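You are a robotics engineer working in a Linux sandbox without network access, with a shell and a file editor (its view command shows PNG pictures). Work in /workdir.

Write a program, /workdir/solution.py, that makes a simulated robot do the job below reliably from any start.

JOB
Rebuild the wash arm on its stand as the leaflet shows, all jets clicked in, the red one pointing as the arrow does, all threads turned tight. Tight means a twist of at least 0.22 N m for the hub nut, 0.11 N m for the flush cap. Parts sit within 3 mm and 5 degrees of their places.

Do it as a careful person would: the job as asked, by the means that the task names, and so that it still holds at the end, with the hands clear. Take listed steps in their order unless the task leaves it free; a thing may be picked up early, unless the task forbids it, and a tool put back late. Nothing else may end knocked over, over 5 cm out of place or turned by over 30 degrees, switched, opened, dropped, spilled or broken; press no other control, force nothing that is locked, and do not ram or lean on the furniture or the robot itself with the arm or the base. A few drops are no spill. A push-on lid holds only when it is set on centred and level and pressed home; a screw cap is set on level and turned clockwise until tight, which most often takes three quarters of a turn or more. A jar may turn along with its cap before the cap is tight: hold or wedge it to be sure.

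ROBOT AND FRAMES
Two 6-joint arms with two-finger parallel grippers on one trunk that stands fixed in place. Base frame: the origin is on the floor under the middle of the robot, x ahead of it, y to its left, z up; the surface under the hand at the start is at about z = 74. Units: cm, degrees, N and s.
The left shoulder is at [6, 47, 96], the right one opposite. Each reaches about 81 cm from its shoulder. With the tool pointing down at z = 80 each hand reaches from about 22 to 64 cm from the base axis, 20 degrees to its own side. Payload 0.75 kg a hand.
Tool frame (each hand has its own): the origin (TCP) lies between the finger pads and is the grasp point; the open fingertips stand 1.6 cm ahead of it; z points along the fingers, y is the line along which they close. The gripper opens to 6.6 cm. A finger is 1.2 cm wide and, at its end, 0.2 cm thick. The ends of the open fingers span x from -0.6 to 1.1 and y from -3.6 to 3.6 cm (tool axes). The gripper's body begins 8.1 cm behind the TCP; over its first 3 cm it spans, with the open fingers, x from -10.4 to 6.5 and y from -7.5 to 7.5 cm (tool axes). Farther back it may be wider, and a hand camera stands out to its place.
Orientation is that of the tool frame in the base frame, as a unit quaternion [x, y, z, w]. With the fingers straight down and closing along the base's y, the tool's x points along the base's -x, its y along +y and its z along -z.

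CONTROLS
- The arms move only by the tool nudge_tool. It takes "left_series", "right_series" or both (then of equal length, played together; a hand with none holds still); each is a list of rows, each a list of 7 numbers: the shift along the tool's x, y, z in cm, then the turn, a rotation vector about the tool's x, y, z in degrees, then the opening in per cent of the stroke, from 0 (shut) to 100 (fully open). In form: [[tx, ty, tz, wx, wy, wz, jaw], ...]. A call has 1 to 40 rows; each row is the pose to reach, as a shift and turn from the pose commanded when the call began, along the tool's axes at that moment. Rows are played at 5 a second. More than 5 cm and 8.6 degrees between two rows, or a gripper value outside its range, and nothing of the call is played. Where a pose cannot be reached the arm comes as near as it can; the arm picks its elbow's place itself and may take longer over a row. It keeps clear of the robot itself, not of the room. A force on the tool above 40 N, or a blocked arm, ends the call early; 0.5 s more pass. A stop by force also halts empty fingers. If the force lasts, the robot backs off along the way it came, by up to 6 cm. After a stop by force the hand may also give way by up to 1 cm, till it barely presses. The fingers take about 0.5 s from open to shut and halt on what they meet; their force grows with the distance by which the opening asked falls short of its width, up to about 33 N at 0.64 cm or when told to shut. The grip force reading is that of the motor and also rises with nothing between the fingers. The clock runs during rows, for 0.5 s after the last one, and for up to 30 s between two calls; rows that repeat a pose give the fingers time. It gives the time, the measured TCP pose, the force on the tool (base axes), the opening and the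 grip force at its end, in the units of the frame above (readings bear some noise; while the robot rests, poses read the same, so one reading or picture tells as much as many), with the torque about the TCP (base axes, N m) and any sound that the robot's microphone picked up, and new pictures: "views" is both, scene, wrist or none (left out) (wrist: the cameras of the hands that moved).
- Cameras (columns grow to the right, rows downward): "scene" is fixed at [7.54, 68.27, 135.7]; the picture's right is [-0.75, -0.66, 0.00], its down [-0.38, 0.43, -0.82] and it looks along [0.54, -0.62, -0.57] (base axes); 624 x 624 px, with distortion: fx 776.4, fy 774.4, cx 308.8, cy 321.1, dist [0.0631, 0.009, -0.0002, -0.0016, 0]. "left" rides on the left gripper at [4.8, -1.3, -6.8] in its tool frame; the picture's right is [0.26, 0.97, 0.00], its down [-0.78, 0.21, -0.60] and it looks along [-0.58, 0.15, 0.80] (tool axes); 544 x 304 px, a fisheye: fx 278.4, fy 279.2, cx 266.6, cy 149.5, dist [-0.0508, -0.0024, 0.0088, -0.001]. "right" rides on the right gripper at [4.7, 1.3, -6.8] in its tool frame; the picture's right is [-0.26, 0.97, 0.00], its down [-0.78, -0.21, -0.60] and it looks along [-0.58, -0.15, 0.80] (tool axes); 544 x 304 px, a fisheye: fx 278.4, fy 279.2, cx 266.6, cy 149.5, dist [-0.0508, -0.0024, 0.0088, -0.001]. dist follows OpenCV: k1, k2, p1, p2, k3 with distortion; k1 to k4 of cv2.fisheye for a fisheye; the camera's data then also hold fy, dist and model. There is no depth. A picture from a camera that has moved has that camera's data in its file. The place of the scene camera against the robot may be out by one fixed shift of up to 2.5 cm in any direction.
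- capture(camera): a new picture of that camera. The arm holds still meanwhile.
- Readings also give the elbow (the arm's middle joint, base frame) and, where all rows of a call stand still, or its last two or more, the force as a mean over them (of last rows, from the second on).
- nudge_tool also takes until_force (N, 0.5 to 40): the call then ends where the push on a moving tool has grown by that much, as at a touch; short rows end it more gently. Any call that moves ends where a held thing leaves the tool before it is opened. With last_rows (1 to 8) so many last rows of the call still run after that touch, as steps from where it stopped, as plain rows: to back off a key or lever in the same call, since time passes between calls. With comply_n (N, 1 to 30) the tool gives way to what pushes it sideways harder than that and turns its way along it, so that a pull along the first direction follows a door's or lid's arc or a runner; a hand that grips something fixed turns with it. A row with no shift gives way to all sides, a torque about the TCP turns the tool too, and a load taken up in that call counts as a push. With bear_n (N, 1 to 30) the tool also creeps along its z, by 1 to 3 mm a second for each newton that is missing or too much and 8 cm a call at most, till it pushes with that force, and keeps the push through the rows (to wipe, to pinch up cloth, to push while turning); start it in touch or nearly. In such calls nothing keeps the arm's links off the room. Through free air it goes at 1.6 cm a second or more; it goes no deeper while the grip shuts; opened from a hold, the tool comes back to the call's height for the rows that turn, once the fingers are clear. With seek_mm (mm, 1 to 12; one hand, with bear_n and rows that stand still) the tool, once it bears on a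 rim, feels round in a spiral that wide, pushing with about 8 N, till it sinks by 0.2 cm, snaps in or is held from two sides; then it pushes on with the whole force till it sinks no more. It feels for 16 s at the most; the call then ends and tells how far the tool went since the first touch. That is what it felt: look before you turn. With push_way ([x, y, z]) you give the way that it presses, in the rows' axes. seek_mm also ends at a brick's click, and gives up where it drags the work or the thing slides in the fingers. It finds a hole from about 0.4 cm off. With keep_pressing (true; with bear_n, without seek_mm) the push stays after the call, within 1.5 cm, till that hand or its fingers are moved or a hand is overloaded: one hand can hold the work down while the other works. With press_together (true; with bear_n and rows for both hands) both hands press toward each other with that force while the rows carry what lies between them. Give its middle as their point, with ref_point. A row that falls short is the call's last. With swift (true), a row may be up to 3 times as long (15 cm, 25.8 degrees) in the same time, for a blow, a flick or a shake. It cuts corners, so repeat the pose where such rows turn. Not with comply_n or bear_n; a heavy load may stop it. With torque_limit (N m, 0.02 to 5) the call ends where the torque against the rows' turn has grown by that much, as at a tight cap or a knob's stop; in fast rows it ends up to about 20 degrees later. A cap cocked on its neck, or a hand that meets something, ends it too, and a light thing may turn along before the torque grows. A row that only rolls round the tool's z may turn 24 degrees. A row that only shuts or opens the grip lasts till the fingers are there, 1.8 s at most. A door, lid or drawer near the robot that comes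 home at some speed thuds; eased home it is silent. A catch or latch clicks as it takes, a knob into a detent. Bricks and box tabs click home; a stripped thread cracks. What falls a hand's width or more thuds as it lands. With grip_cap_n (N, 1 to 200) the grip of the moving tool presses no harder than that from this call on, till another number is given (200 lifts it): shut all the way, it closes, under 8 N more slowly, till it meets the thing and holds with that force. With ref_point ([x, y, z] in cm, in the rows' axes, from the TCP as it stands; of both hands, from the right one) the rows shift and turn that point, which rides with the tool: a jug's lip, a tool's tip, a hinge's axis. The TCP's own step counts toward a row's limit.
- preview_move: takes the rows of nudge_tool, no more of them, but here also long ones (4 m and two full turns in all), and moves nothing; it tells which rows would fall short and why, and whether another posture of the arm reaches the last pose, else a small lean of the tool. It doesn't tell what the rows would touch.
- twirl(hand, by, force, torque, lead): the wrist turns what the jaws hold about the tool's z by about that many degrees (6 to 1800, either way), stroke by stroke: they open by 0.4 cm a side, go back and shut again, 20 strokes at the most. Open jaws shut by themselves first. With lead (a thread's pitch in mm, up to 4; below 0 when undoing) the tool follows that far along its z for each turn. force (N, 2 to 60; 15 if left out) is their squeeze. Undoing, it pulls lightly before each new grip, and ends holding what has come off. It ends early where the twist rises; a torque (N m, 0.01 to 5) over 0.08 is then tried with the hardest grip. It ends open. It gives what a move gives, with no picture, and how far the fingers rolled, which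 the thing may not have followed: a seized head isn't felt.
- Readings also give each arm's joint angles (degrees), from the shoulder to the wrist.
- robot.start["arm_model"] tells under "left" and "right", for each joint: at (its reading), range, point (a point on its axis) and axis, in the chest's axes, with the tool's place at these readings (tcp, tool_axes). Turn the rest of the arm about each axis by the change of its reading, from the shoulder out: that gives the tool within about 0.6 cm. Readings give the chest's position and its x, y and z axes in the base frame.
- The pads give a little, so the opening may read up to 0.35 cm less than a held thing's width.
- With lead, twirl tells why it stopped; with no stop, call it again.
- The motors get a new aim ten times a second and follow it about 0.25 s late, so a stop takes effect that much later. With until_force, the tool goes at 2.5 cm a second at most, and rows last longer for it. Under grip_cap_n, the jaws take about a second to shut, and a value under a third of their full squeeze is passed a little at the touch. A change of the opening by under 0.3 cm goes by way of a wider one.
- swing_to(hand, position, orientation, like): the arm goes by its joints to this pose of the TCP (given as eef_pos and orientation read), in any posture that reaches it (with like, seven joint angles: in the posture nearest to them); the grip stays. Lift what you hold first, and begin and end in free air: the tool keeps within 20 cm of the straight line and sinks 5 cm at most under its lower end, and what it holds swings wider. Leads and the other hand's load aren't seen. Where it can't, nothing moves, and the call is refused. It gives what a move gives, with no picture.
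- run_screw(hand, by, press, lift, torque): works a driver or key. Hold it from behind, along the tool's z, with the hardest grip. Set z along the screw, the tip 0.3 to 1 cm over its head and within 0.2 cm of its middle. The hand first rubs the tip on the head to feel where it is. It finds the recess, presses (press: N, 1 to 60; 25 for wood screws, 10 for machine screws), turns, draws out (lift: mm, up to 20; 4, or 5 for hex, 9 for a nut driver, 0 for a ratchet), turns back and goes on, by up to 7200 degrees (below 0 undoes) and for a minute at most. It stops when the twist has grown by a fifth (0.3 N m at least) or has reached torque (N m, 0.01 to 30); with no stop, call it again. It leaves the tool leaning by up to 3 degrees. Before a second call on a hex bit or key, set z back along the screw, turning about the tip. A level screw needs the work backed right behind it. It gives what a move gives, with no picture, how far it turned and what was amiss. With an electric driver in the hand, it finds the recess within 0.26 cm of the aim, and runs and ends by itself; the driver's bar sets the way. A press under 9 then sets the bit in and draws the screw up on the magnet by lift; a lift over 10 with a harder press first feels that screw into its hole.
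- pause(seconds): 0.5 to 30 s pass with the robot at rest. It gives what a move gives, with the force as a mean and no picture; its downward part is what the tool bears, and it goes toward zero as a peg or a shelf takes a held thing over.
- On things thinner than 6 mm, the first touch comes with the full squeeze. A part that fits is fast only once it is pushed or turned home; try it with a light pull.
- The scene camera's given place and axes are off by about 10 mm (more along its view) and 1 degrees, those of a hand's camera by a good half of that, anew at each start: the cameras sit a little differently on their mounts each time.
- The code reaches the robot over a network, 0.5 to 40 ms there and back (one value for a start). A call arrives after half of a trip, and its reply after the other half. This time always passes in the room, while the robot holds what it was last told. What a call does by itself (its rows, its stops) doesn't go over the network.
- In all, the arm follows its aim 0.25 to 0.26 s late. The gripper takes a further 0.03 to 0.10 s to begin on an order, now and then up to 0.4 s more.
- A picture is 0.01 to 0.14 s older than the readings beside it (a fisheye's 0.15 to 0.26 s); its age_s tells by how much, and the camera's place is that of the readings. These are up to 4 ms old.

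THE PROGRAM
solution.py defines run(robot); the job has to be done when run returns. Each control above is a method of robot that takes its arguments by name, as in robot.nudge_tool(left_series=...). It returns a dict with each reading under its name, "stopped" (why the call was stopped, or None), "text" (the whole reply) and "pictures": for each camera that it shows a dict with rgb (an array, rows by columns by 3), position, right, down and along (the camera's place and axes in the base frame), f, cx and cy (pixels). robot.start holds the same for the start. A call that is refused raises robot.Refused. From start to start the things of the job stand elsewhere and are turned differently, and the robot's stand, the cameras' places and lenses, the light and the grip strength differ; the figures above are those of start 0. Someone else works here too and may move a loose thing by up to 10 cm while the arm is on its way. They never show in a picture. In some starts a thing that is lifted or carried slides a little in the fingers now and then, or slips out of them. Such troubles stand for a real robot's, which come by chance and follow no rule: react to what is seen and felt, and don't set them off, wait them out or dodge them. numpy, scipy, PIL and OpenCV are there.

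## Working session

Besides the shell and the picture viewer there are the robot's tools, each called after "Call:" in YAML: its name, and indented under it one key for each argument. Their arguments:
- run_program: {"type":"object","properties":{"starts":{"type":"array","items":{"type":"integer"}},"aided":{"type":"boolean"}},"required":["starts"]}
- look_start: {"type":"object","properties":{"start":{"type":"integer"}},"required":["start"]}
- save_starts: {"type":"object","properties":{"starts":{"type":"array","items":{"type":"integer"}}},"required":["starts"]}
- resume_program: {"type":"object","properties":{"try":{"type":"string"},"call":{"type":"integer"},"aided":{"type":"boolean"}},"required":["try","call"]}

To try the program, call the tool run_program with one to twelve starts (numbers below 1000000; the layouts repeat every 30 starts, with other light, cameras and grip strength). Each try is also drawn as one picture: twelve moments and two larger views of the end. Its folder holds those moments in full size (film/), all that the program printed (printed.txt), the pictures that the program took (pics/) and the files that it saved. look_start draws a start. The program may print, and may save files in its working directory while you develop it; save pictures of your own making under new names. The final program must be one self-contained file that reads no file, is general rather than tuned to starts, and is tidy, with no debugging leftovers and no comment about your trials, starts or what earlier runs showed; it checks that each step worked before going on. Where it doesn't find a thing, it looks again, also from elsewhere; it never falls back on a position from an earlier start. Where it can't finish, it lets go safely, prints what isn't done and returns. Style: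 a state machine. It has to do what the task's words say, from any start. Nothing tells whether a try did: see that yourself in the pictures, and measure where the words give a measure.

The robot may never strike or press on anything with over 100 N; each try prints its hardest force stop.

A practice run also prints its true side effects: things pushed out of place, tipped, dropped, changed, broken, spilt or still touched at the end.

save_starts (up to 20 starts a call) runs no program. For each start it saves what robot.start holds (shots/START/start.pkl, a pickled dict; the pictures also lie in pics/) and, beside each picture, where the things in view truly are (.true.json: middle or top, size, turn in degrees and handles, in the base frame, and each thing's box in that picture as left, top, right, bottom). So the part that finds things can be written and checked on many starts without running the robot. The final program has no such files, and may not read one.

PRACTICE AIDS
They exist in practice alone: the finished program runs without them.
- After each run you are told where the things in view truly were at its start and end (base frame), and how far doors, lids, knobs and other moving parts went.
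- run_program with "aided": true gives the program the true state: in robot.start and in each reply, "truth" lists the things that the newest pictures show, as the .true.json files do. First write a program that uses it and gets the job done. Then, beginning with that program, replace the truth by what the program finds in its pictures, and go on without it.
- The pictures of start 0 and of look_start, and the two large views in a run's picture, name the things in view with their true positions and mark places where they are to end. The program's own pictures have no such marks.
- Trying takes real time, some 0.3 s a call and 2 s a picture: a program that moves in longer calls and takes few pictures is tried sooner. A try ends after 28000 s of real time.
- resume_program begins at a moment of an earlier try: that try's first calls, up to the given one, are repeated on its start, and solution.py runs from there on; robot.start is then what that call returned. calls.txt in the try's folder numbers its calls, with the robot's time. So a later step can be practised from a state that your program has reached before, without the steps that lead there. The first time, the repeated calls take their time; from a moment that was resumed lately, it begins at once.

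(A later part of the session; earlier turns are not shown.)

```bash
cd /workdir && sed -n 1,520p src/h_job.py
```

```text
# ---------------------------------------------------------------- the job

# Poses of the left hand's survey, mirrored for the right: x, y, z, yaw, pitch, roll and the opening.
# The last two, with the fingers half shut, serve the calibration.
SURVEY = [(43, 10, 97, -145, -10, -5, STROKE), (50, 22, 92, -90, -15, 0, STROKE), (56, 29, 94, -65, -10, -5, STROKE),
          (54, 23, 93, -60, -5, 0, STROKE), (30, 3, 94, -15, -15, 0, STROKE), (30, 32, 94, -15, -10, -5, STROKE),
          (56, 37, 94, 25, 0, 0, STROKE), (57, 39, 95, 55, -10, 0, STROKE), (53, 35, 94, 70, -15, 0, STROKE),
          (46, 32, 94, 135, -15, -5, STROKE), (44, 24, 88, 10, 12, 15, 2.5), (42, 18, 86, -50, 10, -15, 2.5)]
SEARCH_SHIFTS = np.array([(0, 0, 0, 0), (-4, 4, 0, -25), (-1, -4, 1, -12)])     # of x, y, z and yaw, search by search
HOVER, PECK = 0.35, 0.6
MOST_SETBACKS = 6
BORNE_OUT = 0.35    # the support from which a fit is believed
PICTURE_TOP = 1.6   # of what begins beyond this x of the tool, the camera sees too little

# How far a held part may be from where it is thought to be: along the pads, across them and upward, and its turns.
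GRIPPED = (0.2, 0.03, 0.002, 1.0, 2.0, 3.0)
CARRIED = (0.002, 0.03, 0.2, 1.0, 2.0, 3.0)
SLIPPED = (0.25, 0.04, 0.25, 2.0, 10.0, 8.0)

# Where a part that doesn't enter is tried next: away from the arm's shoulder, and to the side.
ASIDES = [(0, 0), (0, 0), (-0.15, 0), (-0.1, 0.15), (-0.1, -0.15), (0.15, 0), (-0.27, 0)]


class Job:
    """The state machine: each state is a method that gives the next state."""

    def __init__(self, robot):
        self.robot, self.arms = robot, [Arm(robot, side) for side in SIGN]
        self.things, self.doubted, self.fitted = [], set(), {}
        self.setbacks, self.moves, self.surveys, self.searches = Counter(), Counter(), 0, 0
        self.arm, self.seat, self.ground = self.arms[0], SEATS[0], None
        self.part = self.grasp = self.held = self.origin = self.purpose = None
        self.shift = self.spots = self.spin = self.freed = None

    def run(self):
        state = self.survey
        while state:
            state = self.step(state)
        undone = [seat.kind.name for seat in SEATS if seat not in self.fitted]
        print("Not done: " + ", ".join(undone) if undone else "The wash arm is rebuilt.")

    def step(self, state):
        try:
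            return state()
        except (Trouble, self.robot.Refused, np.linalg.LinAlgError) as trouble:
            print(f"{self.seat.kind.name}, {state.__name__}: {trouble}")
            self.setbacks.update([self.seat, self.part])
            if state == self.pick:
                self.part.missed.append(self.grasp.tool.R)
            if self.setbacks[self.seat] <= MOST_SETBACKS + 3:
                return self.recover
            return None if state == self.give_up else self.give_up

    # ---- what is known

    def known(self, kind):
        return [thing for thing in self.things if thing.kind is kind]

    def loose(self, *kinds):
        return [thing for thing in self.things if thing.kind in kinds and thing not in self.fitted.values()]

    def others(self, *things):
        return [thing for thing in self.things if thing not in things]

    @property
    def stand(self):
        return self.known(STAND)[0]

    def place(self, height=0.0):
        """The point at this height over the stand's foot on the axis of the present seat."""
        return self.stand.pose.place([self.seat.x, 0, height])

    def move_stand(self, pose):
        """Takes the stand, with all that is fitted on it, to be at this pose."""
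        self.stand.pose = pose
        for seat, part in self.fitted.items():
            part.pose = pose @ flat(seat.x, 0, 0, seat.height)

    def unclicked(self):
        """How many of the fitted jets aren't held by their catches, as the sounds tell."""
        return sum(seat.kind in JETS for seat in self.fitted) - sum(arm.clicks for arm in self.arms)

    def at_seat(self):
        """Whether the part was last known to be on its seat's axis."""
        return norm((self.part.pose.p - self.place())[:2]) < 0.5 and self.part.pose.p[2] > TABLE + 3

    # ---- looking

    def use(self, arm):
        """Makes room for an arm."""
        self.arm = arm
        for other in self.arms:
            if other is not arm:
                other.park()

    def tour(self, poses):
        views = []
        for arm in self.arms:
            self.use(arm)
            arm.travel(arm.reachable(arm.tool + Z * max(0.0, 93 - arm.tool.p[2])))
            s = SIGN[arm.side]
            for x, y, z, yaw, pitch, roll, opening in poses:
                arm.go(Pose((x, y * s, z), downward(yaw * s, pitch, roll * s)), opening=opening, step=4.0)
                arm.resync()
                views.append(arm.look())
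        return views

    def inspect(self, point, distance, sides=(-45, 45)):
        """Pictures of a place from several sides, by the nearer hand."""
        self.use(min(self.arms, key=lambda arm: arm.distance(point) - 8 * (arm is self.arm)))
        arm, views = self.arm, []
        for side in sides:
            tool = viewpoint(arm, point, arm.bearing(point) + side, distance, cloud_of(self.things))
            if tool:
                arm.travel(tool, STROKE)
                views.append(arm.look())
        return views

    def see_stand(self, views, slack):
        """Refits the stand, which may be off by slack, by what carries the present seat. Gives how well that shows."""
        self.move_stand(flat(*self.stand.pose.p[:2], self.stand.pose.yaw))
        carrier = self.known(self.seat.carrier)[0]
        borne = [part for seat, part in self.fitted.items()
                 if carrier.kind is WASH_ARM and seat.kind in (NUT, CAP, JET) and seat is not self.seat]
        whole = carrier.bearing(borne)
        whole.expect((slack, slack, 0.1, 0.3, 0.3, 4 * slack), pivot=whole.pose.local(self.place(DECK)))
        score = refit(whole, views, self.others(carrier, *borne))
        if score > BORNE_OUT:
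            self.move_stand(whole.pose @ carrier.pose.inverse() @ self.stand.pose)
        return score

    def check_stand(self, views, slack, least=BORNE_OUT):
        if self.see_stand(views, slack) < least:
            self.doubted.add(self.stand)
            raise Trouble("the stand isn't where it was")

    def see_part(self, view):
        """Refits the loose part."""
        part, before = self.part, self.part.pose
        level, tilt = (0.005, 0.5) if before.tilt < 1 and part.kind in PARTS else (0.06, 3.0)
        part.expect((0.2, 0.2, level, tilt, tilt, 1.0 if part.kind is WASH_ARM else 5.0), eye=view.eye.p)
        score = refit(part, [view], self.things)
        if ((score + overlap(part, [view])) / 2 - 0.05 if part.kind.colour else score) < BORNE_OUT:
            part.pose = before
            raise Trouble(f"the {part.kind.name} isn't where it was")

    def see_on_seat(self, part, seat, views, heights):
        """Fits a part from these heights over its seat. Gives its pose in the seat's frame, if it shows there."""
        frame, tries = self.stand.pose @ flat(seat.x, 0, 0, seat.height), []
        for height in heights:
            guess = Thing(part.kind, frame + Z * height, (0.1, 0.1, 0.4, 1.5, 1.5, 1.0 if part.kind is WASH_ARM else 6.0))
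            refit(guess, views, self.others(part))
            tries.append(guess)
        best = best_of(tries, lambda guess: merit(guess, views, self.others(part)))[0]
        return frame.inverse() @ best.pose if best.score > BORNE_OUT else None

    def see_held(self, view, usual=CARRIED):
        """Refits the part between the fingers; gives whether it shows there."""
        part, across, up = self.part, view.tool.R[:, 1], way_out(view.tool)
        if part.kind is WASH_ARM:
            usual = (0.2, 0.03, 0.12, 1.0, 4.0, 3.0)
        fits = []
        for spread, slid, doubt in ((usual, 0, 0), (SLIPPED, 0, 0.1), (SLIPPED, 0.6, 0.12)):
            part.pose = view.tool @ self.held + -up * slid
            part.expect(spread, np.c_[np.cross(across, up), across, up],
                        self.held.local([PAD_MIDDLE, 0, FINGERTIP - 0.5]), view.eye.p)
            fits.append((refit(part, [view], self.things) - doubt, part.pose))
            score, pose = max(fits, key=lambda result: result[0])
            if doubt and score > 0.5:
                break
        if score > 0.25:
            self.held = view.tool.inverse() @ pose
        part.pose = view.tool @ self.held
        return score > 0.25

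    # ---- handling

    def grip(self):
        """Shuts the fingers on the part and checks that they have it."""
        self.arm.grip(0.0)
        if abs(self.arm.width + 0.1 - 2 * GRIPS[self.part.kind].radius) > 0.4:
            raise Trouble(f"the fingers have shut to {self.arm.width} cm on the {self.part.kind.name}")

    def release(self):
        """Opens the fingers as wide as there is room for."""
        width, points = 2 * GRIPS[self.part.kind].radius, cloud_of(self.others(self.part))
        gaps = {opening: clearance_from_above(self.arm.tool, width + 0.9, opening, points)
                for opening in width + np.array([0.9, 1.2, 1.5, 1.8, 2.2])}
        self.arm.grip(max(opening for opening, gap in gaps.items() if gap >= min(0.3, max(gaps.values()) - 0.03)))
        self.held = None

    def reach_for(self, see):
        """Brings the open fingers round the thing to be gripped, looking on the way."""
        arm, part, grasp = self.arm, self.part, self.grasp

        def over(rise):
            tool = part.pose @ grasp.held.inverse()
            return tool + way_out(tool) * rise
        tips = grasp.tool.place([PAD_MIDDLE, 0, FINGERTIP])[2]
        rise = min(2.5, part.cloud[:, 2].max() - tips + 0.4)
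        arm.travel(arm.reachable(over(rise + 4.5)), grasp.opening)
        if arm.tool.local(part.cloud)[:, 0].min() < PICTURE_TOP:
            see(arm.look())
        arm.go(arm.reachable(over(rise + 1.5)))
        for attempt in range(4):
            arm.land(over(rise), 0.12, 3)
            if attempt < 2:
                see(arm.look())
            if attempt or norm((over(rise).p - arm.tool.p)[:2]) < 0.2:
                arm.sink(over(0))
                if (abs(arm.tool.local(over(0).p)) < (0.25, 0.35, 0.22)).all() or attempt == 3:
                    break
                arm.go(arm.reachable(over(rise + 0.5)), step=1.0)

    def lift(self, rise):
        """Lifts the held part. Far out the shoulder can't raise the wash arm, so that is drawn nearer first."""
        arm, start = self.arm, self.arm.tool
        inward, drawn = -turn(Z * arm.bearing(start.p))[:, 0], 0.0
        if self.part.kind is WASH_ARM:
            for drawn in np.arange(0, 6.1, 1.5):
                arm.go(arm.reachable(start + Z * 1.2 + inward * drawn), step=0.8, relax=False)
                if arm.tool.p[2] > start.p[2] + 0.6:
                    break
            drawn += min(2.5, 5 * overload(arm, arm.tool) + drawn)
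        arm.go(arm.reachable(start + Z * rise + inward * drawn), step=0.7)
        arm.resync()

    def sight(self):
        """Takes a picture and checks that the part is still held."""
        view = self.arm.look()
        if not self.see_held(view):
            raise Trouble(f"the {self.part.kind.name} doesn't show between the fingers")
        return [view]

    def carry(self, goal):
        """Takes the held part up, across and down to a tool pose; the wash arm is kept level."""
        arm = self.arm
        if self.part.kind is not WASH_ARM:
            return arm.travel(arm.reachable(goal))
        path = swept(arm, *[tool + Z * (TRAVEL_HEIGHT + 1 - tool.p[2]) for tool in (arm.tool, goal)])
        if path is None:
            raise Trouble("the wash arm can't be kept level on its way")
        arm.go(*path, arm.reachable(goal), step=2.0)
        arm.resync()

    def tool_at(self, height, aside=0 * Z):
        """The tool's pose that has the held part at this height over the present seat."""
        return self.stand.pose @ flat(self.seat.x, 0, self.spin, height) @ self.held.inverse() + aside

    def height(self):
        return self.stand.pose.local(self.arm.tool.place(self.held.p))[2]

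    # ---- states: finding things and deciding

    def survey(self):
        """Calibrates the arms and finds the things; anew if something big was moved meanwhile."""
        for arm in self.arms:
            arm.forget()
        views = self.tour(SURVEY)
        self.things, self.surveys = take_stock(views), self.surveys + 1
        self.doubted = {thing for thing in self.loose(*PARTS) if thing.pose.tilt > 1}
        sound = (len(self.things) >= sum(INVENTORY.values()) - 2
                 and all(stood_still(thing, views, self.things) for thing in self.loose(STAND, ARM_BOARD)))
        return self.choose if sound or self.surveys > 2 else self.survey

    def search(self):
        """Looks over the whole counter anew, from other places each time, for all that isn't fitted."""
        self.searches += 1
        views = self.tour(SURVEY[:-2] + np.r_[SEARCH_SHIFTS[self.searches % len(SEARCH_SHIFTS)], 0, 0, 0])
        if not self.fitted:
            self.things = []
        elif self.stand in self.doubted:
            self.refind_stand(views, COUNTER)
        self.things, self.doubted = self.others(*self.loose(WASH_ARM, *PARTS)), set()
        for kind, count in INVENTORY.items():
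            if len(self.known(kind)) < count:
                self.things += find(kind, views, COUNTER, self.things, count - len(self.known(kind)))
        if not (self.known(STAND) and self.loose(self.seat.kind)):
            raise Trouble(f"the stand or the {self.seat.kind.name} is nowhere to be seen")
        return self.choose

    def refind_stand(self, views, area):
        found = find(STAND, views, area, self.others(self.stand, *self.fitted.values()))
        if found:
            pose = found[0].pose
            self.move_stand(pose @ flat(0, 0, 180 * (abs(wrap(pose.yaw - self.stand.pose.yaw)) > 90), 0))
            self.doubted.discard(self.stand)
        return found

    def look_again(self):
        """Looks for a thing in doubt from nearby, then from farther off."""
        thing = self.stand if self.stand in self.doubted else self.part
        for distance, reach, sides in ((17, 4, (-45, 45)), (26, 15, (-70, 0, 70)))[thing is self.stand:]:
            views, area = self.inspect(thing.middle, distance, sides), around(thing.middle, reach)
            if thing is self.stand:
                if self.refind_stand(views, area):
                    return self.choose
            elif views:
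                if self.near_seat(views):
                    self.doubted.discard(thing)
                    return self.choose
                for found in find(thing.kind, views, area, self.others(thing)):
                    moved, thing.pose = norm(found.middle - thing.middle), found.pose
                    if distance < 20 or moved < 1:
                        self.doubted.discard(thing)
                    return self.choose
        return self.search

    def near_seat(self, views):
        """Whether a part that was lost near its seat shows on it, at whatever height."""
        part, seat = self.part, self.seat
        if part.kind is not seat.kind or norm((part.pose.p - self.place())[:2]) > 3:
            return False
        off = self.see_on_seat(part, seat, views, np.arange(0, seat.entry - seat.height, 1.0))
        if off:
            part.pose = self.stand.pose @ flat(seat.x, 0, 0, seat.height) @ off
        return off is not None

    def choose(self):
        """Takes up the next step of the leaflet."""
        seats = [seat for seat in SEATS if seat not in self.fitted]
        if self.unclicked() > 0 and self.setbacks[self.seat] < MOST_SETBACKS - 1:
            return self.look_again if self.stand in self.doubted else self.press_home
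        if not seats:
            return self.review if self.setbacks[self.seat] <= MOST_SETBACKS else self.finish
        self.seat = seats[0]
        if self.setbacks[self.seat] > MOST_SETBACKS:
            return self.finish
        if not (self.known(STAND) and self.loose(self.seat.kind)):
            return self.search
        if self.stand in self.doubted:
            return self.look_again
        self.shift, self.ground = plan_drag(self.arms, self.stand, seats, self.loose(WASH_ARM, *BOARDS, *PARTS))
        reach = UPRIGHT_REACH + 1.5 + 12 * math.sin(math.radians(GRIPS[self.seat.kind].lean))
        if (min(arm.distance(self.place()) for arm in self.arms) < reach and self.place()[0] > NEAREST_SEAT
                and (self.fitted or self.moves[STAND] > 1 or norm(self.shift) < 3)):
            self.shift, self.ground = 0 * Z, footprint(self.stand.pose, 16, 1.6)
        blocking = in_the_way(self.loose(*PARTS), self.ground) if self.shift.any() or self.seat.kind is WASH_ARM else []
        if self.shift.any() and self.freed in self.loose(*PARTS):
            blocking = [self.freed]
        if blocking:
            self.part = max(blocking, key=lambda thing: thing.axis[2])
            return self.look_again if self.unsure() else self.plan_clearing
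        if self.shift.any():
            return self.drag
        self.part = min(self.loose(self.seat.kind), key=self.effort)
        return self.look_again if self.unsure() else self.plan_fitting

    def effort(self, part):
        """Parts that stand upright within reach of the seat's arm are taken first."""
        arm = min(self.arms, key=lambda arm: arm.distance(self.place()))
        return 0.3 * part.pose.tilt + max(arm.distance(part.middle), 50) + 20 * self.setbacks[part] - 60 * (part is self.part)

    def unsure(self):
        return self.part in self.doubted

    def plan_fitting(self):
        """Plans to take the part straight to its seat. After setbacks it is first moved, so as to be gripped otherwise."""
        self.grasp = plan_fit(self.arms, self.part, self.seat, self.stand.pose, self.others(self.part))
        stuck = self.setbacks[self.part] > 2 * (self.moves[self.part] + 1) and self.part.kind in PARTS and not self.at_seat()
        if self.grasp is None or stuck:
            return self.plan_clearing
        self.purpose, self.spots = self.insert, []
        return self.pick

    def plan_clearing(self):
        """Plans to set the part down where it can be fitted from, or first to move what keeps the hand from it."""
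        part = self.part
        self.moves[part] += 1
        if self.moves[part] > 8 or part.kind is WASH_ARM:
            raise Trouble(f"there is no way to fit the {part.kind.name} from where it is")
        self.purpose = self.put_down
        neighbours = [thing for thing in self.loose(*PARTS) if thing is not part and self.moves[thing] <= self.moves[part]]
        for most in (RISKY, 3 * RISKY):
            if self.plan_move(self.others(part), most):
                return self.pick
            away = []
            for group in filter(None, (neighbours, self.loose(WASH_ARM), [self.stand, *self.fitted.values()])):
                away += group
                state = self.plan_move(self.others(part, *away), most) and self.make_room(group)
                if state:
                    return state
        raise Trouble(f"the {part.kind.name} can't be gripped where it is")

    def make_room(self, group):
        """The state that takes these things out of the way of the planned grasp, or None."""
        part, grasp = self.part, self.grasp
        blocking = [thing for thing in group if hinders(thing.cloud, grasp)]
        if not blocking:
            return None
        if group[0].kind in PARTS:
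            self.part = min(blocking, key=lambda thing: norm(thing.middle - part.middle))
            self.ground = np.r_[self.ground, grasp.tool.place(list(itertools.product([0], range(-6, 7, 3), range(-15, 4, 3))))]
            self.moves[self.part] += 1
            return self.plan_clearing
        plumb = grasp._replace(tool=Pose(part.middle + Z, downward(heading(part.axis))))
        shift = plan_dodge(self.arms, group, grasp, self.others(*group))
        if shift is None and hinders(cloud_of(group), plumb):
            shift = plan_dodge(self.arms, group, plumb, self.others(*group))
        if shift is None:
            return None
        if group[0] is self.stand:
            self.shift, self.freed = shift, part
            return self.drag
        self.grasp, shift = plan_haul(self.arms, group[0], shift, self.others(*group))
        if self.grasp is None:
            return None
        self.part, self.spots = group[0], [bedded(group[0].pose + shift, self.loose(*BOARDS))]
        return self.pick

    def plan_move(self, obstacles, most):
        """Chooses a grasp and free spots for the part, to stand upright if that can be. Gives the grasp or None."""
        part = self.part
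        seat = next(seat for seat in SEATS if seat.kind is part.kind and seat not in self.fitted)
        place = self.stand.pose.place([seat.x, 0, 0]) + self.shift
        fitter = min(self.arms, key=lambda arm: arm.distance(place))
        taken_points, near = np.r_[cloud_of(self.others(part)), self.ground], (place + part.middle) / 2

        def choices():
            yield free_spots([fitter], taken_points, near)
            spots = free_spots(self.arms, taken_points, near)
            yield spots
            if part.pose.tilt > 40:
                yield beds(self.arms, part.kind, spots[:30], obstacles)
            if part.pose.tilt > 120:
                yield [(*spot, yaw) for spot in spots[:30] for yaw in range(0, 360, 45)]
        for self.spots in choices():
            self.grasp = plan_rest(self.arms, part, self.spots, obstacles, most) if self.spots else None
            if self.grasp:
                break
        return self.grasp

    # ---- states: moving things

    def drag(self):
        """Draws the stand over the counter, by its collar or by the wash arm's hub."""
        self.moves[STAND] += 1
        self.part = self.fitted.get(SEATS[1], self.stand)
        self.grasp, shift = plan_haul(self.arms, self.part, self.shift, self.others(self.part))
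        if self.grasp is None or self.moves[STAND] > 8:
            raise Trouble("the stand can't be brought within reach")
        arm = self.grasp.arm
        self.use(arm)
        self.reach_for(lambda view: self.check_stand([view], 0.3))
        self.grip()
        start, held, force = arm.tool, arm.tool.inverse() @ self.stand.pose, 8.0
        way, length = shift / norm(shift), norm(shift)
        for _ in range(int(length) + 10):
            gone = (arm.tool.p - start.p) @ way
            if gone > length - 0.7:
                break
            aim = start + way * min(length, gone + 2.0)
            pull = (aim.p - arm.tool.p) * [1, 1, 0]
            stopped = arm.play([arm.pushing(arm.joints(aim), pull / norm(pull) * force + 4 * Z)] * 3)
            force = min(15.0, max(2.0, force - 3 if stopped else force + 0.8 * ((aim.p - arm.tool.p) @ way - 0.5)))
            if arm.width < 3:
                break
            self.move_stand(flat(*arm.tool.place(held.p)[:2], self.stand.pose.yaw))
        arm.relax()
        self.release()
        arm.withdraw(8.0)
        self.doubted.add(self.stand)
        return self.choose

    def pick(self):
        arm, part = self.grasp.arm, self.part
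        self.use(arm)
        arm.snapped = False
        self.reach_for(self.see_part)
        self.grip()
        self.origin, held = part.pose, arm.tool.inverse() @ part.pose
        point = held.place(Z * GRIPS[part.kind].heights[0])
        self.held = held.turned(swing(held.R[:, 2], held.R[:, 2] * [1, 0, 1] / norm(held.R[::2, 2])), point) + -point * Y
        if part.kind in THREADS and self.at_seat():
            self.spin = (self.stand.pose.inverse() @ part.pose).yaw
            return self.screw
        self.see_held(arm.look(), GRIPPED)
        self.lift(3.5)
        self.sight()
        return self.purpose

    def resting_place(self):
        """Where to leave the held part: at a planned spot, at any free one, or where it was taken from."""
        arm, part = self.arm, self.part
        if part.kind is WASH_ARM:
            return self.spots[0] if self.spots else self.origin
        ground = footprint(self.stand.pose, 24, 13) if self.stand in self.doubted else self.ground
        anywhere = free_spots([arm], np.r_[cloud_of(self.others(part)), ground], arm.tool.p, 20)
        for spots in (self.spots, anywhere, [(*spot, yaw) for spot in anywhere[:5] for yaw in range(0, 360, 60)]):
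            pose = stowing(arm, part.kind, self.held, spots, self.others(part))[1]
            if pose:
                return pose
        return self.origin

    def put_down(self):
        arm, part, pose = self.arm, self.part, self.resting_place()
        self.carry(pose @ self.held.inverse() + Z * 3)
        self.see_held(arm.look())
        goal = pose @ self.held.inverse()
        arm.land(goal + Z * 0.4, 0.15, 2)
        arm.sink(goal + Z * -0.25)
        arm.relax()
        part.pose, self.freed = pose, None
        self.release()
        arm.withdraw(5.0)
        if pose.tilt > 1 or part.kind is WASH_ARM:
            self.doubted.add(part)
        return self.choose

    # ---- states: fitting a part

    def insert(self):
        """Brings the held part over its seat, lines it up by sight and tries whether it enters."""
        arm, seat = self.arm, self.seat
        tool = fitting(arm, seat, self.stand.pose, self.held, self.others(self.part), arm.tool, math.inf)[1]
        if tool is None:
            raise Trouble(f"the {seat.kind.name} can't be fitted as it is held")
        self.spin = (self.stand.pose.inverse() @ tool @ self.held).yaw
```

```bash
cd /workdir && sed -n 520,724p src/h_job.py
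```

```text
        self.spin = (self.stand.pose.inverse() @ tool @ self.held).yaw
        if seat.kind is WASH_ARM and abs(self.spin) > 90:
            self.move_stand(self.stand.pose @ flat(0, 0, 180, 0))
            self.spin = 0.0
        self.line_up()
        for away, aside in ASIDES:
            aside = turn(Z * arm.bearing(self.place())) @ [away, aside, 0]
            self.hover(aside)
            arm.sink(self.tool_at(seat.entry - PECK, aside))
            if self.height() < seat.entry - PECK / 2 or arm.snapped:
                return self.screw if seat.kind in THREADS else self.click if seat.kind in JETS else self.lower
            self.feel_depth()
            arm.go(arm.reachable(self.tool_at(seat.entry + 1.5)), step=0.7)
            arm.resync()
        raise Trouble(f"the {seat.kind.name} doesn't go on")

    def line_up(self):
        """Sights the stand from over the seat. The wash arm would hide it, so that is held to one side."""
        arm, seat, across = self.arm, self.seat, self.stand.pose.R[:, 1]
        beside = across * np.sign(across @ (shoulder(arm.side) - self.place())) * 6.0 * (seat.kind is WASH_ARM)
        self.carry(self.tool_at(seat.entry + 4.0, beside))
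        if self.see_stand(self.sight(), 0.6) < BORNE_OUT:
            arm.go(arm.reachable(self.tool_at(seat.entry + 8.0, beside)))
            self.check_stand(self.sight(), 0.6)
        arm.go(arm.reachable(self.tool_at(seat.entry + 4.0)), arm.reachable(self.tool_at(seat.entry + 2.0)))

    def hover(self, aside):
        """Holds the part just over its seat, till the pictures show it in line."""
        arm, seat = self.arm, self.seat
        play = 0.15 if seat.kind is WASH_ARM else 0.07
        for _ in range(4):
            arm.land(self.tool_at(seat.entry + HOVER, aside), 0.7 * play)
            views = self.sight()
            if seat.kind is not WASH_ARM:
                self.check_stand(views, 0.15, least=0.2)
            if norm((self.tool_at(seat.entry + HOVER, aside).place(self.held.p) - arm.tool.place(self.held.p))[:2]) < play:
                break

    def feel_depth(self):
        """A part that meets its seat too early is farther from the camera than it seemed."""
        ray = self.held.p - camera_mount(self.arm.side, self.arm.errors).p
        early = np.clip(self.height() - self.seat.entry, 0, 0.3)
        if self.seat.kind is not WASH_ARM:
            self.held = self.held + ray * early / max(-self.arm.tool.R[2] @ ray, 0.5 * norm(ray))

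    def lower(self):
        """Slides the bush, the wash arm or the washer down the spindle, and rocks it where it catches."""
        arm, seat = self.arm, self.seat
        for rock in (0, 0, 2, -2, 4, -4):
            arm.go(self.tool_at(seat.height - 0.4).turned(turn(Z * rock), self.place()), step=0.4, relax=False)
            if self.height() < seat.height + 0.25:
                break
        if self.height() > seat.height + 0.8:
            raise Trouble(f"the {seat.kind.name} sticks on the spindle")
        arm.relax()
        self.release()
        return self.check

    def click(self):
        """Presses the jet till it snaps in, and lets go while still pressing."""
        self.push()
        if self.height() > self.seat.height + 0.45 and not self.arm.snapped:
            raise Trouble(f"the {self.seat.kind.name} doesn't go into its hole")
        self.arm.press(4)
        self.release()
        return self.check

    def push(self):
        for force in (5, 8, 11, 14):
            self.arm.press(force)
            if self.arm.snapped:
                break

    def press_home(self):
        """Presses on the jets with the fingertips, the latest first, till none is unclicked."""
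        jets = [(seat, part) for seat, part in self.fitted.items() if seat.kind in JETS]
        for self.seat, self.part in reversed(jets):
            top = self.seat.height + JETS[self.seat.kind]
            arm, R = plan_press(self.arms, self.place(top), self.others(self.part))

            def over(rise):
                return Pose(self.place(top + rise) - R @ [PAD_MIDDLE, 0, FINGERTIP], R)
            self.use(arm)
            arm.travel(arm.reachable(over(4.0)), 3.0, TABLE + top + 3)
            self.check_stand([arm.look()], 0.4)
            arm.go(arm.reachable(over(2.0)), opening=0.0)
            arm.land(over(0.5), 0.1)
            arm.snapped = False
            arm.sink(over(-0.3))
            self.push()
            arm.withdraw(4.0)
            if self.unclicked() <= 0:
                return self.choose
        self.seat, self.part = jets[-1]
        del self.fitted[self.seat]
        raise Trouble("a jet doesn't click in")

    def screw(self):
        """Turns the nut or the cap down, stroke by stroke, and tightens it."""
        arm, seat, thread = self.arm, self.seat, THREADS[self.seat.kind]
        arm.go(self.tool_at(seat.height + 0.2), step=0.3, relax=False)
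        height, grip = self.height(), GRIPS[seat.kind]
        self.part.pose, self.held = arm.tool @ self.held, None
        arm.relax()

        def round_by(angle, lead):
            """Readings along a turn about the seat's axis, clockwise from above."""
            start = flat(*self.place()[:2], arm.tool.yaw, self.place(height)[2]) @ Pose((0, 0, 0), turn(Z * 180) @ DOWN)
            start = start @ Pose((-PAD_MIDDLE, 0, grip.beyond - FINGERTIP - grip.heights[0]))
            return [arm.joints(start.turned(turn(-Z * a), self.place()) + -Z * lead * a / 360)
                    for a in np.linspace(0, angle, 2 + int(abs(angle) / 7.9))[1:]]
        for _ in range(14):
            before = arm.q[5]
            stopped = arm.play([arm.pushing(q, -1.5 * Z) for q in round_by(ROLL_RANGE - before, thread.pitch)],
                               torque_limit=0.12)
            if stopped == OUT_OF_REACH:
                raise Trouble(f"the hand has no room to turn the {seat.kind.name}")
            height = max(seat.height, height - thread.pitch * (arm.q[5] - before) / 360)
            while stopped and arm.twist < thread.twist and arm.q[5] < ROLL_RANGE + 10:
                arm.run([arm.command + np.eye(6)[5] * np.clip(0.5 + 7 * (thread.twist - arm.twist), 1.0, 3.0)])
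            tight = arm.twist >= thread.twist
            arm.relax()
            if tight:
                self.release()
                return self.check
            arm.grip(2 * (grip.radius + 0.7))
            arm.follow(round_by(-ROLL_RANGE - arm.q[5], 0.0))
            self.grip()
        raise Trouble(f"the {seat.kind.name} doesn't get tight")

    def sits(self, part, seat, views):
        """Whether the views show a part at home on its seat; where they show it off, its pose is noted."""
        off = self.see_on_seat(part, seat, views, [0.0])
        if off is None:
            self.doubted.add(part)
            return False
        part.pose = self.stand.pose @ flat(seat.x, 0, 0, seat.height) @ off
        askew = abs(off.yaw) if part.kind in (WASH_ARM, DRIVE_JET) else 0.0
        return norm(off.p[:2]) < 0.5 and off.p[2] < 0.32 and max(off.tilt, askew) < 3.5

    def check(self):
        """Draws the hand back and looks whether the part sits."""
        arm, part, seat = self.arm, self.part, self.seat
        arm.withdraw(5.0)
        part.pose = self.stand.pose @ flat(seat.x, 0, 0, seat.height)
        views = [arm.look()]
        self.check_stand(views, 0.4)
        if not self.sits(part, seat, views):
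            views = self.inspect(part.middle, 15)
            self.check_stand(views, 0.4)
            if not self.sits(part, seat, views):
                raise Trouble(f"the {part.kind.name} doesn't sit")
        self.doubted.discard(part)
        self.fitted[seat], self.moves = part, Counter({STAND: self.moves[STAND]})
        self.move_stand(flat(*self.stand.pose.p[:2], self.stand.pose.yaw))
        return self.choose

    # ---- states: ending and setbacks

    def review(self):
        """Looks along the wash arm once more, whether its caps and jets are all still in place."""
        if self.stand in self.doubted:
            return self.look_again
        for side in (-1, 1):
            views = self.inspect(self.stand.pose.place([9.5 * side, 0, DECK]), 17, (-50, 0, 50))
            for self.seat, self.part in list(self.fitted.items()):
                if self.seat.x * side > 0:
                    self.check_stand(views, 0.3)
                    if not self.sits(self.part, self.seat, views):
                        del self.fitted[self.seat]
                        raise Trouble(f"the {self.part.kind.name} no longer sits")
        return self.finish

    def finish(self):
        for arm in self.arms:
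            arm.park()

    def recover(self):
        """Gets the hand clear. A part that is still held is set down; one that isn't is looked for."""
        arm = self.arm
        arm.relax()
        if self.held is not None:
            self.part.pose = arm.tool @ self.held
            if arm.width > 0.8:
                self.lift(max(1.2, TRAVEL_HEIGHT - arm.tool.p[2]))
                return self.put_down
            self.part.pose.p[2] = min(self.part.pose.p[2], TABLE + (self.seat.height if self.at_seat() else 0))
        self.held = None
        arm.grip(min(STROKE, max(arm.opening, arm.width + 1.0)))
        arm.withdraw(5.0)
        if self.part in self.loose(WASH_ARM, *PARTS):
            self.doubted.add(self.part)
        return self.choose if self.things else self.survey

    def give_up(self):
        """Lowers what is still held till it touches, lets go and draws the hand back."""
        arm = self.arm
        if self.held is not None:
            arm.play([arm.joints(arm.tool + Z * (TABLE - (arm.tool @ self.held).p[2]))], until_force=12)
        arm.grip(min(STROKE, arm.width + 1.5))
        arm.withdraw(6.0)


def run(robot):
    Job(robot).run()
```

```bash
cd /workdir && cat src/a_base.py src/c_arm.py
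```

```text
"""Rebuilds the wash arm on its stand, in the order of the leaflet.

The hand cameras survey the counter, and the same pictures calibrate both arms. Things are
located by fitting the outlines of their shapes to the edges in the pictures. A state machine
then brings the stand within reach and fits one part after the other. Units: cm, degrees, N, s.
"""
import itertools
import math
from collections import Counter, namedtuple

import cv2
import numpy as np
from scipy import ndimage
from scipy.linalg import block_diag
from scipy.spatial import cKDTree
from scipy.spatial.transform import Rotation

# ---------------------------------------------------------------- geometry

X, Y, Z = np.eye(3)
TABLE = 74.0
DOWN = np.diag([-1.0, 1.0, -1.0])


class Trouble(Exception):
    """A step has not worked; the state machine looks again and retries."""


def norm(v):
    return float(np.linalg.norm(v))


def turn(vector):
    """Rotation matrix of a rotation vector."""
    return cv2.Rodrigues(np.radians(np.asarray(vector, float)))[0]


def turn_of(matrix):
    """Rotation vector of a rotation matrix."""
    return np.degrees(cv2.Rodrigues(np.ascontiguousarray(matrix))[0].ravel())


def wrap(angle):
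    return (angle + 180.0) % 360.0 - 180.0


def heading(v):
    return math.degrees(math.atan2(v[1], v[0]))


def angle_between(a, b):
    return math.degrees(math.acos(min(1.0, max(-1.0, float(a @ b)))))


def swing(a, b):
    """The shortest rotation that takes the direction a to the direction b."""
    axis = np.cross(a, b)
    return turn(axis / max(norm(axis), 1e-9) * angle_between(a, b))


class Pose:
    """A frame: its origin p and its axes, the columns of R."""

    def __init__(self, p=(0, 0, 0), R=None):
        self.p = np.array(p, float)
        self.R = np.eye(3) if R is None else R

    def __matmul__(self, other):
        return Pose(self.p + self.R @ other.p, self.R @ other.R)

    def __add__(self, shift):
        return Pose(self.p + shift, self.R)

    def inverse(self):
        return Pose(-self.p @ self.R, self.R.T)

    def place(self, points):
        return np.asarray(points) @ self.R.T + self.p

    def local(self, points):
        return (np.asarray(points) - self.p) @ self.R

    def turned(self, R, about):
        return Pose(about + R @ (self.p - about), R @ self.R)

    @property
    def yaw(self):
        return heading(self.R[:, 0])

    @property
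    def tilt(self):
        return angle_between(self.R[:, 2], Z)


def flat(x, y, yaw=0.0, z=TABLE):
    return Pose((x, y, z), turn(Z * yaw))


# ---------------------------------------------------------------- arm model

SIGN = {"left": 1.0, "right": -1.0}
UPPER_ARM, FOREARM, HAND = np.array([5.955, 0.0, 30.0]), 30.0, 19.97
JOINT_AXES = (Z, Y, Y, Z, Y, Z)
JOINT_LOW = np.array([-170.0, -95.0, 22.0, -100.0, 16.0, -168.0])      # the range that plans keep to
JOINT_HIGH = np.array([170.0, 68.0, 160.0, 100.0, 118.0, 168.0])
COMMAND_LOW = np.array([-174.0, -103.0, 17.0, -174.0, -104.0, -174.0])  # the range that commands keep to
COMMAND_HIGH = np.array([174.0, 69.7, 177.0, 174.0, 125.0, 174.0])
STIFFNESS = np.array([43.0, 265.0, 227.0, 10.0, 37.0, 10.0])    # N m per radian
REST_OFFSET = np.array([0.0, -0.9, 0.0, 0.0, -0.4, 0.0])        # command less reading, mid-friction
SLIDING_BAND = np.array([0.07, 0.9, 0.3, 0.05, 0.1, 0.1])
STICKING_BAND = np.array([0.3, 1.3, 1.0, 0.5, 0.7, 0.5])
RUN_UP = np.array([0.6, 2.6, 1.6, 1.0, 1.2, 1.0])
LEAST_TURN = np.array([0.22, 0.0, 1.0, 0.4, 0.0, 0.4])
STROKE = 6.6

# An arm's errors: joint zeros, joint flex, place of the shoulder, place of the camera.
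ZERO, FLEX, BASE_TURN, BASE_SHIFT, EYE_SHIFT, EYE_TURN = (
    slice(0, 6), slice(6, 10), slice(10, 13), slice(13, 16), slice(16, 19), slice(19, 22))
ERROR_SPREAD = np.array([1, 0.6, 0.6, 3, 2, 3] + [0.05, 0.1, 0.4, 0.5] + [0.35] * 3 + [0.4] * 3
                        + [0.55] * 3 + [0.4] * 3)


def shoulder(side):
    return np.array([6.0, 47.0 * SIGN[side], 96.0])


def forward(side, q):
    """The tool's pose, and a point and the direction of each joint's axis."""
    p, R, points, axes = shoulder(side), np.eye(3), [], []
    for angle, axis, link in zip(q, JOINT_AXES, (0 * Z, UPPER_ARM, FOREARM * Z, 0 * Z, 0 * Z, HAND * Z)):
        R = R @ turn(axis * angle)
        points.append(p)
        axes.append(R @ axis)
        p = p + R @ link
    return Pose(p, R), np.array(points), np.array(axes)


def backward(side, tool):
    """Joint angles for a tool pose; the arm is stretched out where the pose is too far."""
    wrist = tool.p - tool.R[:, 2] * HAND - shoulder(side)
    upper, offset = norm(UPPER_ARM), math.atan2(UPPER_ARM[0], UPPER_ARM[2])
    cosine = min(1.0, max(-1.0, (wrist @ wrist - upper ** 2 - FOREARM ** 2) / (2 * upper * FOREARM)))
    bend = math.acos(cosine)
    lean = (math.atan2(math.hypot(wrist[0], wrist[1]), wrist[2])
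            - math.atan2(FOREARM * math.sin(bend), upper + FOREARM * cosine))
    M = (turn(Z * heading(wrist)) @ turn(Y * math.degrees(lean + bend))).T @ tool.R
    return np.degrees([math.atan2(wrist[1], wrist[0]), lean - offset, bend + offset,
                       math.atan2(M[1, 2], M[0, 2]), math.acos(min(1.0, M[2, 2])),
                       math.atan2(M[2, 1], -M[2, 0])])


def weight_torques(side, q):
    """Torques of the links' weight on the shoulder, the elbow and the first two wrist joints."""
    tool, points, axes = forward(side, q)
    centres = np.array([points[1:3].mean(0), points[2:4].mean(0), points[4] + tool.R[:, 2] * 7])
    loads = np.array([[0.8, 0.7, 0.9], [0, 0.7, 0.9], [0, 0, 0.9], [0, 0, 0.9]]) * 0.098
    levers = loads @ centres - loads.sum(1)[:, None] * points[1:5]
    return levers[:, 0] * axes[1:5, 1] - levers[:, 1] * axes[1:5, 0]


def camera_mount(side, errors=None):
    """The hand camera in the tool's frame."""
    s = -SIGN[side]
    u, _, v = np.linalg.svd([[-0.2555 * s, -0.776, -0.5767], [0.9668, -0.205 * s, -0.1523 * s],
                             [0.0, -0.5965, 0.8026]])
    mount = Pose((4.79, 1.25 * s, -6.79), u @ v)
    if errors is None:
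        return mount
    return Pose(mount.p + errors[EYE_SHIFT], turn(errors[EYE_TURN]) @ mount.R)


def true_tool(side, errors, q):
    """Where the tool really is at these joint readings."""
    q = q + errors[ZERO] + np.r_[0, errors[FLEX] * weight_torques(side, q), 0]
    return forward(side, q)[0].turned(turn(errors[BASE_TURN]), shoulder(side)) + errors[BASE_SHIFT]


# ---------------------------------------------------------------- arm control

TRAVEL_HEIGHT = TABLE + 15.0
OUT_OF_REACH = "out of reach"


def downward(yaw, pitch=0.0, roll=0.0):
    """Fingers down, the camera looking toward yaw; with pitch the fingers lean that way too."""
    return turn(Z * yaw) @ turn(-Y * pitch) @ turn(X * roll) @ DOWN


def way_out(tool):
    """The direction nearest to straight up that doesn't move the fingers sideways."""
    up = Z - tool.R[:, 1] * tool.R[2, 1]
    return up / norm(up)


class Arm:
    """One arm, moved in the calibrated frame, with its joints' friction allowed for."""

    def __init__(self, robot, side):
        self.robot, self.side = robot, side
        self.forget()
        self.offset = REST_OFFSET.copy()
        self.snapped, self.clicks, self.greys = False, 0, np.ones((1, 3))
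        self.read(robot.start)
        self.command = self.q.copy()
        self.opening = self.width

    def forget(self):
        """Drops the calibration."""
        self.errors = np.zeros(len(ERROR_SPREAD))
        self.expected, self.sureness = self.errors.copy(), np.diag(ERROR_SPREAD ** -2.0)

    def read(self, reply):
        def value(name):
            return reply[f"{self.side}_{name}"]
        self.q = backward(self.side, Pose(value("eef_pos"), Rotation.from_quat(value("orientation")).as_matrix()))
        self.width = value("gripper_width")
        self.twist = value("wrist_torque")[2]
        self.listen(reply)

    def listen(self, reply):
        """Counts the jets that snap in, less those that pop out."""
        heard = "".join(line for line in reply["text"].splitlines() if line.startswith("heard"))
        self.clicks += heard.count("snap") - heard.count("pop")
        if "snap" in heard or "pop" in heard:
            self.snapped = heard.rfind("snap") > heard.rfind("pop")

    @property
    def tool(self):
        return true_tool(self.side, self.errors, self.q)

    def distance(self, point):
        return norm((point - shoulder(self.side))[:2])

    def bearing(self, point):
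        return heading(point - shoulder(self.side))

    def joints(self, tool):
        """The readings at which the tool really has this pose."""
        return self.corrected(tool, backward(self.side, tool))

    def corrected(self, tool, ideal):
        q = ideal - self.errors[ZERO]
        for _ in range(2):
            q = q + wrap(ideal - backward(self.side, true_tool(self.side, self.errors, q)))
        return q

    def leeway(self, tool):
        """How far the joints are from their limits at this pose; below 0 it is out of reach."""
        def margin(q):
            return float(np.minimum(q - JOINT_LOW, JOINT_HIGH - q).min())
        ideal = backward(self.side, tool)
        rough = margin(ideal - self.errors[ZERO])
        return rough if abs(rough) > 3.5 else margin(self.corrected(tool, ideal))

    def rows(self, start, goal):
        """Commands from one to another, in steps that fit into a row."""
        a, b = forward(self.side, start)[0], forward(self.side, goal)[0]
        count = 1 + int(max(norm(a.p - b.p) / 4.7, norm(turn_of(a.R.T @ b.R)) / 8.3))
        between = np.linspace(start, goal, count + 1)
        return [goal] if count == 1 else [q for pair in zip(between, between[1:]) for q in self.rows(*pair)]

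    def play(self, commands, opening=None, **options):
        """Sends joint commands as rows. Gives the reason for a stop, if there was one."""
        if opening is not None:
            self.opening = opening
        jaw = min(100.0, 100.0 * self.opening / STROKE)
        path = [self.command]
        for q in commands:
            path += self.rows(path[-1], np.clip(q, COMMAND_LOW, COMMAND_HIGH))
        while len(path) > 1:
            origin = forward(self.side, path[0])[0].inverse()
            steps = [origin @ forward(self.side, q)[0] for q in path[1:41]]
            rows = [[round(float(v), 4) for v in (*s.p, *turn_of(s.R), jaw)] for s in steps]
            reply = self.robot.nudge_tool(**{f"{self.side}_series": rows}, **options)
            path = path[len(rows):]
            self.command = path[0]
            self.read(reply)
            if reply["stopped"] or OUT_OF_REACH in reply["text"]:
                self.command = self.q.copy()
                return reply["stopped"] or OUT_OF_REACH
        return None

    def run(self, commands, opening=None):
        stopped = self.play(commands, opening)
        if stopped:
            raise Trouble(f"the {self.side} arm was stopped: {stopped}")

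    def resync(self):
        """In free air the command lies within the joints' friction of the readings."""
        self.command = self.q + REST_OFFSET + np.clip(self.command - self.q - REST_OFFSET, -STICKING_BAND, STICKING_BAND)
        self.offset = (self.offset + REST_OFFSET) / 2

    def follow(self, path, opening=None, relax=True):
        """Goes through joint readings, leading each joint by its friction."""
        commands, last = [], self.q
        for q in path:
            commands.append(q + self.offset + SLIDING_BAND * np.clip((q - last) / 0.05, -1, 1))
            last = q
        self.run(commands + [commands[-1]] * 2 + [last + self.offset] * relax, opening)

    def line(self, start, goal, step):
        """Readings along a straight line of the TCP, the wrist's joints turning evenly."""
        a, b = backward(self.side, start), backward(self.side, goal)
        rows = 1 + int(max(norm(goal.p - start.p) / step, abs(b - a).max() / 6.5))
        return [self.joints(Pose(start.p + (goal.p - start.p) * t, forward(self.side, a + (b - a) * t)[0].R))
                for t in np.arange(1, rows + 1) / rows]

    def go(self, *goals, opening=None, step=3.0, relax=True):
        path, start = [], self.tool
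        for goal in goals:
            path += self.line(start, goal, step)
            start = goal
        self.follow(path, opening, relax)

    def reachable(self, tool):
        """The pose, drawn toward the shoulder as far as the arm's length demands."""
        inward = -turn(Z * self.bearing(tool.p))[:, 0]
        while backward(self.side, tool)[2] < JOINT_LOW[2] + 3:
            tool = tool + inward * 0.3
        return tool

    def travel(self, goal, opening=None, height=TRAVEL_HEIGHT):
        """Goes up, across and down to a pose in free air."""
        start = self.tool
        over = [self.reachable(t + Z * max(0.0, height - t.p[2])) for t in (start, goal)]
        self.go(*over, goal, opening=opening, step=4.0)
        self.resync()

    def descent(self, goal):
        """The readings at a pose, and the way that each joint turns as the tool sinks there."""
        q = self.joints(goal)
        way = np.where(self.joints(goal + -0.5 * Z) - q < -0.02, -1.0, 1.0)
        return q, way, [q + self.offset + way * (SLIDING_BAND - RUN_UP * k) for k in (1, 1, 0.5, 0.2)]

    def land(self, goal, tolerance=0.08, tries=4):
        """Comes down exactly on a pose: each try has the same run-up and corrects the last one's error."""
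        if self.leeway(goal) < -4:
            raise Trouble(f"the place is out of the {self.side} arm's reach")
        for attempt in range(tries):
            q, way, run_up = self.descent(goal)
            self.run(run_up + [q + self.offset + way * SLIDING_BAND] * 2)
            self.offset = self.offset + np.clip(q - self.q, -1, 1) * (0.35 if attempt else 0.7)
            miss = goal.p - self.tool.p
            if norm(miss[:2]) < tolerance and abs(miss[2]) < 1.8 * tolerance:
                break

    def sink(self, goal):
        """Goes on down from where it has landed; where it meets something, it leans on it lightly.

        Joints with too little to turn would stick, so they stand still and the others make up for them.
        """
        change = self.joints(goal) - self.q
        still = abs(change) < LEAST_TURN
        tool, points, axes = forward(self.side, self.q + change)
        slopes = np.radians(np.cross(axes, tool.place(Z * (FINGERTIP + 0.5)) - points))
        moving = slopes * ~still[:, None]
        change = change * ~still + np.linalg.solve(moving @ moving.T + 0.005 * np.eye(6), moving @ (change * still @ slopes))
        lead = np.where(still, (self.command - self.q + self.offset) / 2, self.offset + np.sign(change) * SLIDING_BAND)
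        shares = np.r_[np.linspace(0, 1, 3 + int(norm(goal.p - self.tool.p) / 1.0))[1:], 1]
        self.run([self.q + lead + change * share for share in shares])

    def pushing(self, q, force):
        """The command under which the tool pushes with a force at these readings."""
        tool, points, axes = forward(self.side, q)
        bend = np.degrees(np.cross(axes, tool.p - points) @ force / 100 / STIFFNESS)
        return q + self.offset + bend + np.clip(bend / 0.1, -1, 1) * SLIDING_BAND

    def press(self, force, rows=3):
        self.run([self.pushing(self.q, -force * Z)] * rows)

    def relax(self):
        """Takes off any push."""
        self.play([self.q + self.offset] * 2)

    def withdraw(self, rise=4.0):
        """Draws the fingers up, away from what lies between them."""
        self.go(self.reachable(self.tool + way_out(self.tool) * rise), step=1.0)
        self.resync()

    def grip(self, opening):
        self.run([self.command] * 3, opening)

    def look(self):
        self.read(self.robot.pause(seconds=0.5))
        reply = self.robot.capture(camera=self.side)
        self.listen(reply)
        return View(self, reply["pictures"][self.side])

    def park(self):
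        home = Pose((29, 46 * SIGN[self.side], TABLE + 23), DOWN)
        if norm(self.tool.p - home.p) > 4:
            self.travel(home, STROKE, TRAVEL_HEIGHT + 3)
```

```bash
cd /workdir && d=$(ls -d runs/039_*215*); grep -n "screw" $d/out.txt | head -20; n=$(grep -n "\] screw" $d/out.txt | head -1 | cut -d: -f1); sed -n "$n,$((n+75))p" $d/out.txt | cut -c1-200
```

```text
184:[333 t=547.6] screw hub nut 0.0 l 09:47:48
221:hub nut, screw: the fingers have shut to 0.0 cm on the hub nut
239:[394 t=656.0] screw hub nut 0.0 l 10:01:46
317:[518 t=968.6] screw flush cap -14.3 r 10:07:46
355:[577 t=1102.3] screw flush cap 14.3 r 10:10:08
[333 t=547.6] screw hub nut 0.0 l 09:47:48
    play {'torque_limit': 0.12} stopped in row 31 (left hand): the torque grew by the amount asked; the commanded pose is now the measured one q6 66 Tz -0.05 w 3.16 [36.22  0.29 85.54]
    step q6 68.6 Tz 0.06 w 3.16
    step q6 71.5 Tz 0.03 w 3.16
    step q6 74.8 Tz 0.07 w 3.16
    step q6 77.6 Tz 0.03 w 3.16
    step q6 80.5 Tz 0.04 w 3.16
    step q6 83.9 Tz 0.08 w 3.16
    step q6 86.2 Tz 0.03 w 3.16
    step q6 89.8 Tz 0.03 w 3.16
    step q6 92.5 Tz 0.08 w 3.16
    step q6 95.3 Tz 0.04 w 3.16
    step q6 98.4 Tz 0.03 w 3.16
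    step q6 101.3 Tz 0.00 w 3.16
    step q6 104.0 Tz 0.10 w 3.16
    step q6 106.8 Tz 0.09 w 3.16
    step q6 109.5 Tz 0.06 w 3.16
    step q6 112.7 Tz 0.08 w 3.16
    step q6 115.7 Tz 0.09 w 3.16
    step q6 118.2 Tz 0.07 w 3.16
    step q6 121.4 Tz 0.10 w 3.16
    step q6 124.1 Tz 0.10 w 3.16
    step q6 126.8 Tz 0.07 w 3.16
    step q6 129.8 Tz 0.10 w 3.16
    step q6 132.5 Tz 0.09 w 3.16
    step q6 135.3 Tz 0.09 w 3.16
    step q6 138.0 Tz 0.11 w 3.16
    step q6 140.5 Tz 0.03 w 3.16
    step q6 143.9 Tz 0.10 w 3.16
    step q6 146.5 Tz 0.07 w 3.16
    step q6 149.8 Tz 0.08 w 3.16
    step q6 152.6 Tz 0.10 w 3.16
    step q6 155.2 Tz 0.08 w 3.16
    step q6 158.0 Tz 0.08 w 3.16
    step q6 160.9 Tz 0.03 w 3.16
    grip 4.64 -> 4.62 [36.29  0.53 85.83] 
    grip 0.00 -> 0.00 [36.51  0.2  86.41] 
hub nut, screw: the fingers have shut to 0.0 cm on the hub nut
[374 t=612.1] recover hub nut 0.0 l 10:01:04
    grip 1.00 -> 1.00 [36.8  -0.06 87.19] 
[377 t=617.4] choose hub nut 0.0 l 10:01:10
[377 t=617.4] look_again hub nut 0.0 l 10:01:10
    inspect 2
    #383 on seat hub nut 0 0.76 [-0.06 -0.02  0.57] tilt 1.0 yaw 2.1
    stand [36.45  0.39 78.65] tilt 0 yaw -36 0.67
    hub nut [36.4   0.4  83.46] tilt 1 yaw -34 0.78
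[383 t=633.1] choose hub nut 0.0 l 10:01:24
[383 t=633.1] plan_fitting hub nut 0.0 l 10:01:24
    plan left hub nut [36.4   0.4  83.46] tilt 1 lean 0 cost 1.0 open 4.9 q [-57.  48.  55.  -1.  77. 107.] insert  cpu 1.3
[383 t=633.1] pick hub nut 0.0 l 10:01:26
    #386 part 0.65/0.92 d [-0.02  0.07  0.  ] tilt 0.6
    land n3 miss [-0.03  0.06 -0.25]
    #392 part 0.61/0.91 d [ 0.05 -0.02  0.  ] tilt 0.8
    sink miss [ 0.01  0.02 -0.08]
    grip 0.00 -> 3.32 [36.09  0.37 84.62] 
[394 t=656.0] screw hub nut 0.0 l 10:01:46
    play {'torque_limit': 0.12} None q6 150 Tz 0.03 w 3.32 [36.15  0.57 84.59]
    grip 4.64 -> 4.69 [36.18  0.54 84.57] 
    grip 0.00 -> 3.27 [36.39  0.83 84.65] 
    play {'torque_limit': 0.12} None q6 149 Tz 0.07 w 3.27 [36.07  0.58 84.44]
    grip 4.64 -> 4.67 [36.12  0.54 84.46] 
    grip 0.00 -> 3.16 [36.42  0.74 84.29] 
    play {'torque_limit': 0.12} None q6 149 Tz 0.09 w 3.16 [36.14  0.55 84.13]
    grip 4.64 -> 4.66 [36.16  0.61 84.1 ] 
    grip 0.00 -> 3.27 [36.42  0.87 84.39] 
    play {'torque_limit': 0.12} None q6 149 Tz 0.04 w 3.26 [36.06  0.58 84.2 ]
    grip 4.64 -> 4.64 [36.1   0.54 84.22] 
    grip 0.00 -> 3.31 [36.42  0.86 84.2 ] 
    play {'torque_limit': 0.12} None q6 149 Tz 0.08 w 3.31 [36.09  0.58 84.03]
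    grip 4.64 -> 4.70 [36.13  0.55 83.97] 
    grip 0.00 -> 3.23 [36.42  0.77 84.06] 
    play {'torque_limit': 0.12} None q6 149 Tz 0.10 w 3.22 [36.18  0.56 83.88]
    grip 4.64 -> 4.63 [36.2   0.55 83.8 ] 
    grip 0.00 -> 3.16 [36.43  0.78 84.  ] 
    play {'torque_limit': 0.12} None q6 149 Tz 0.06 w 3.16 [36.14  0.56 83.84]
    grip 4.64 -> 4.65 [36.18  0.54 83.86] 
```

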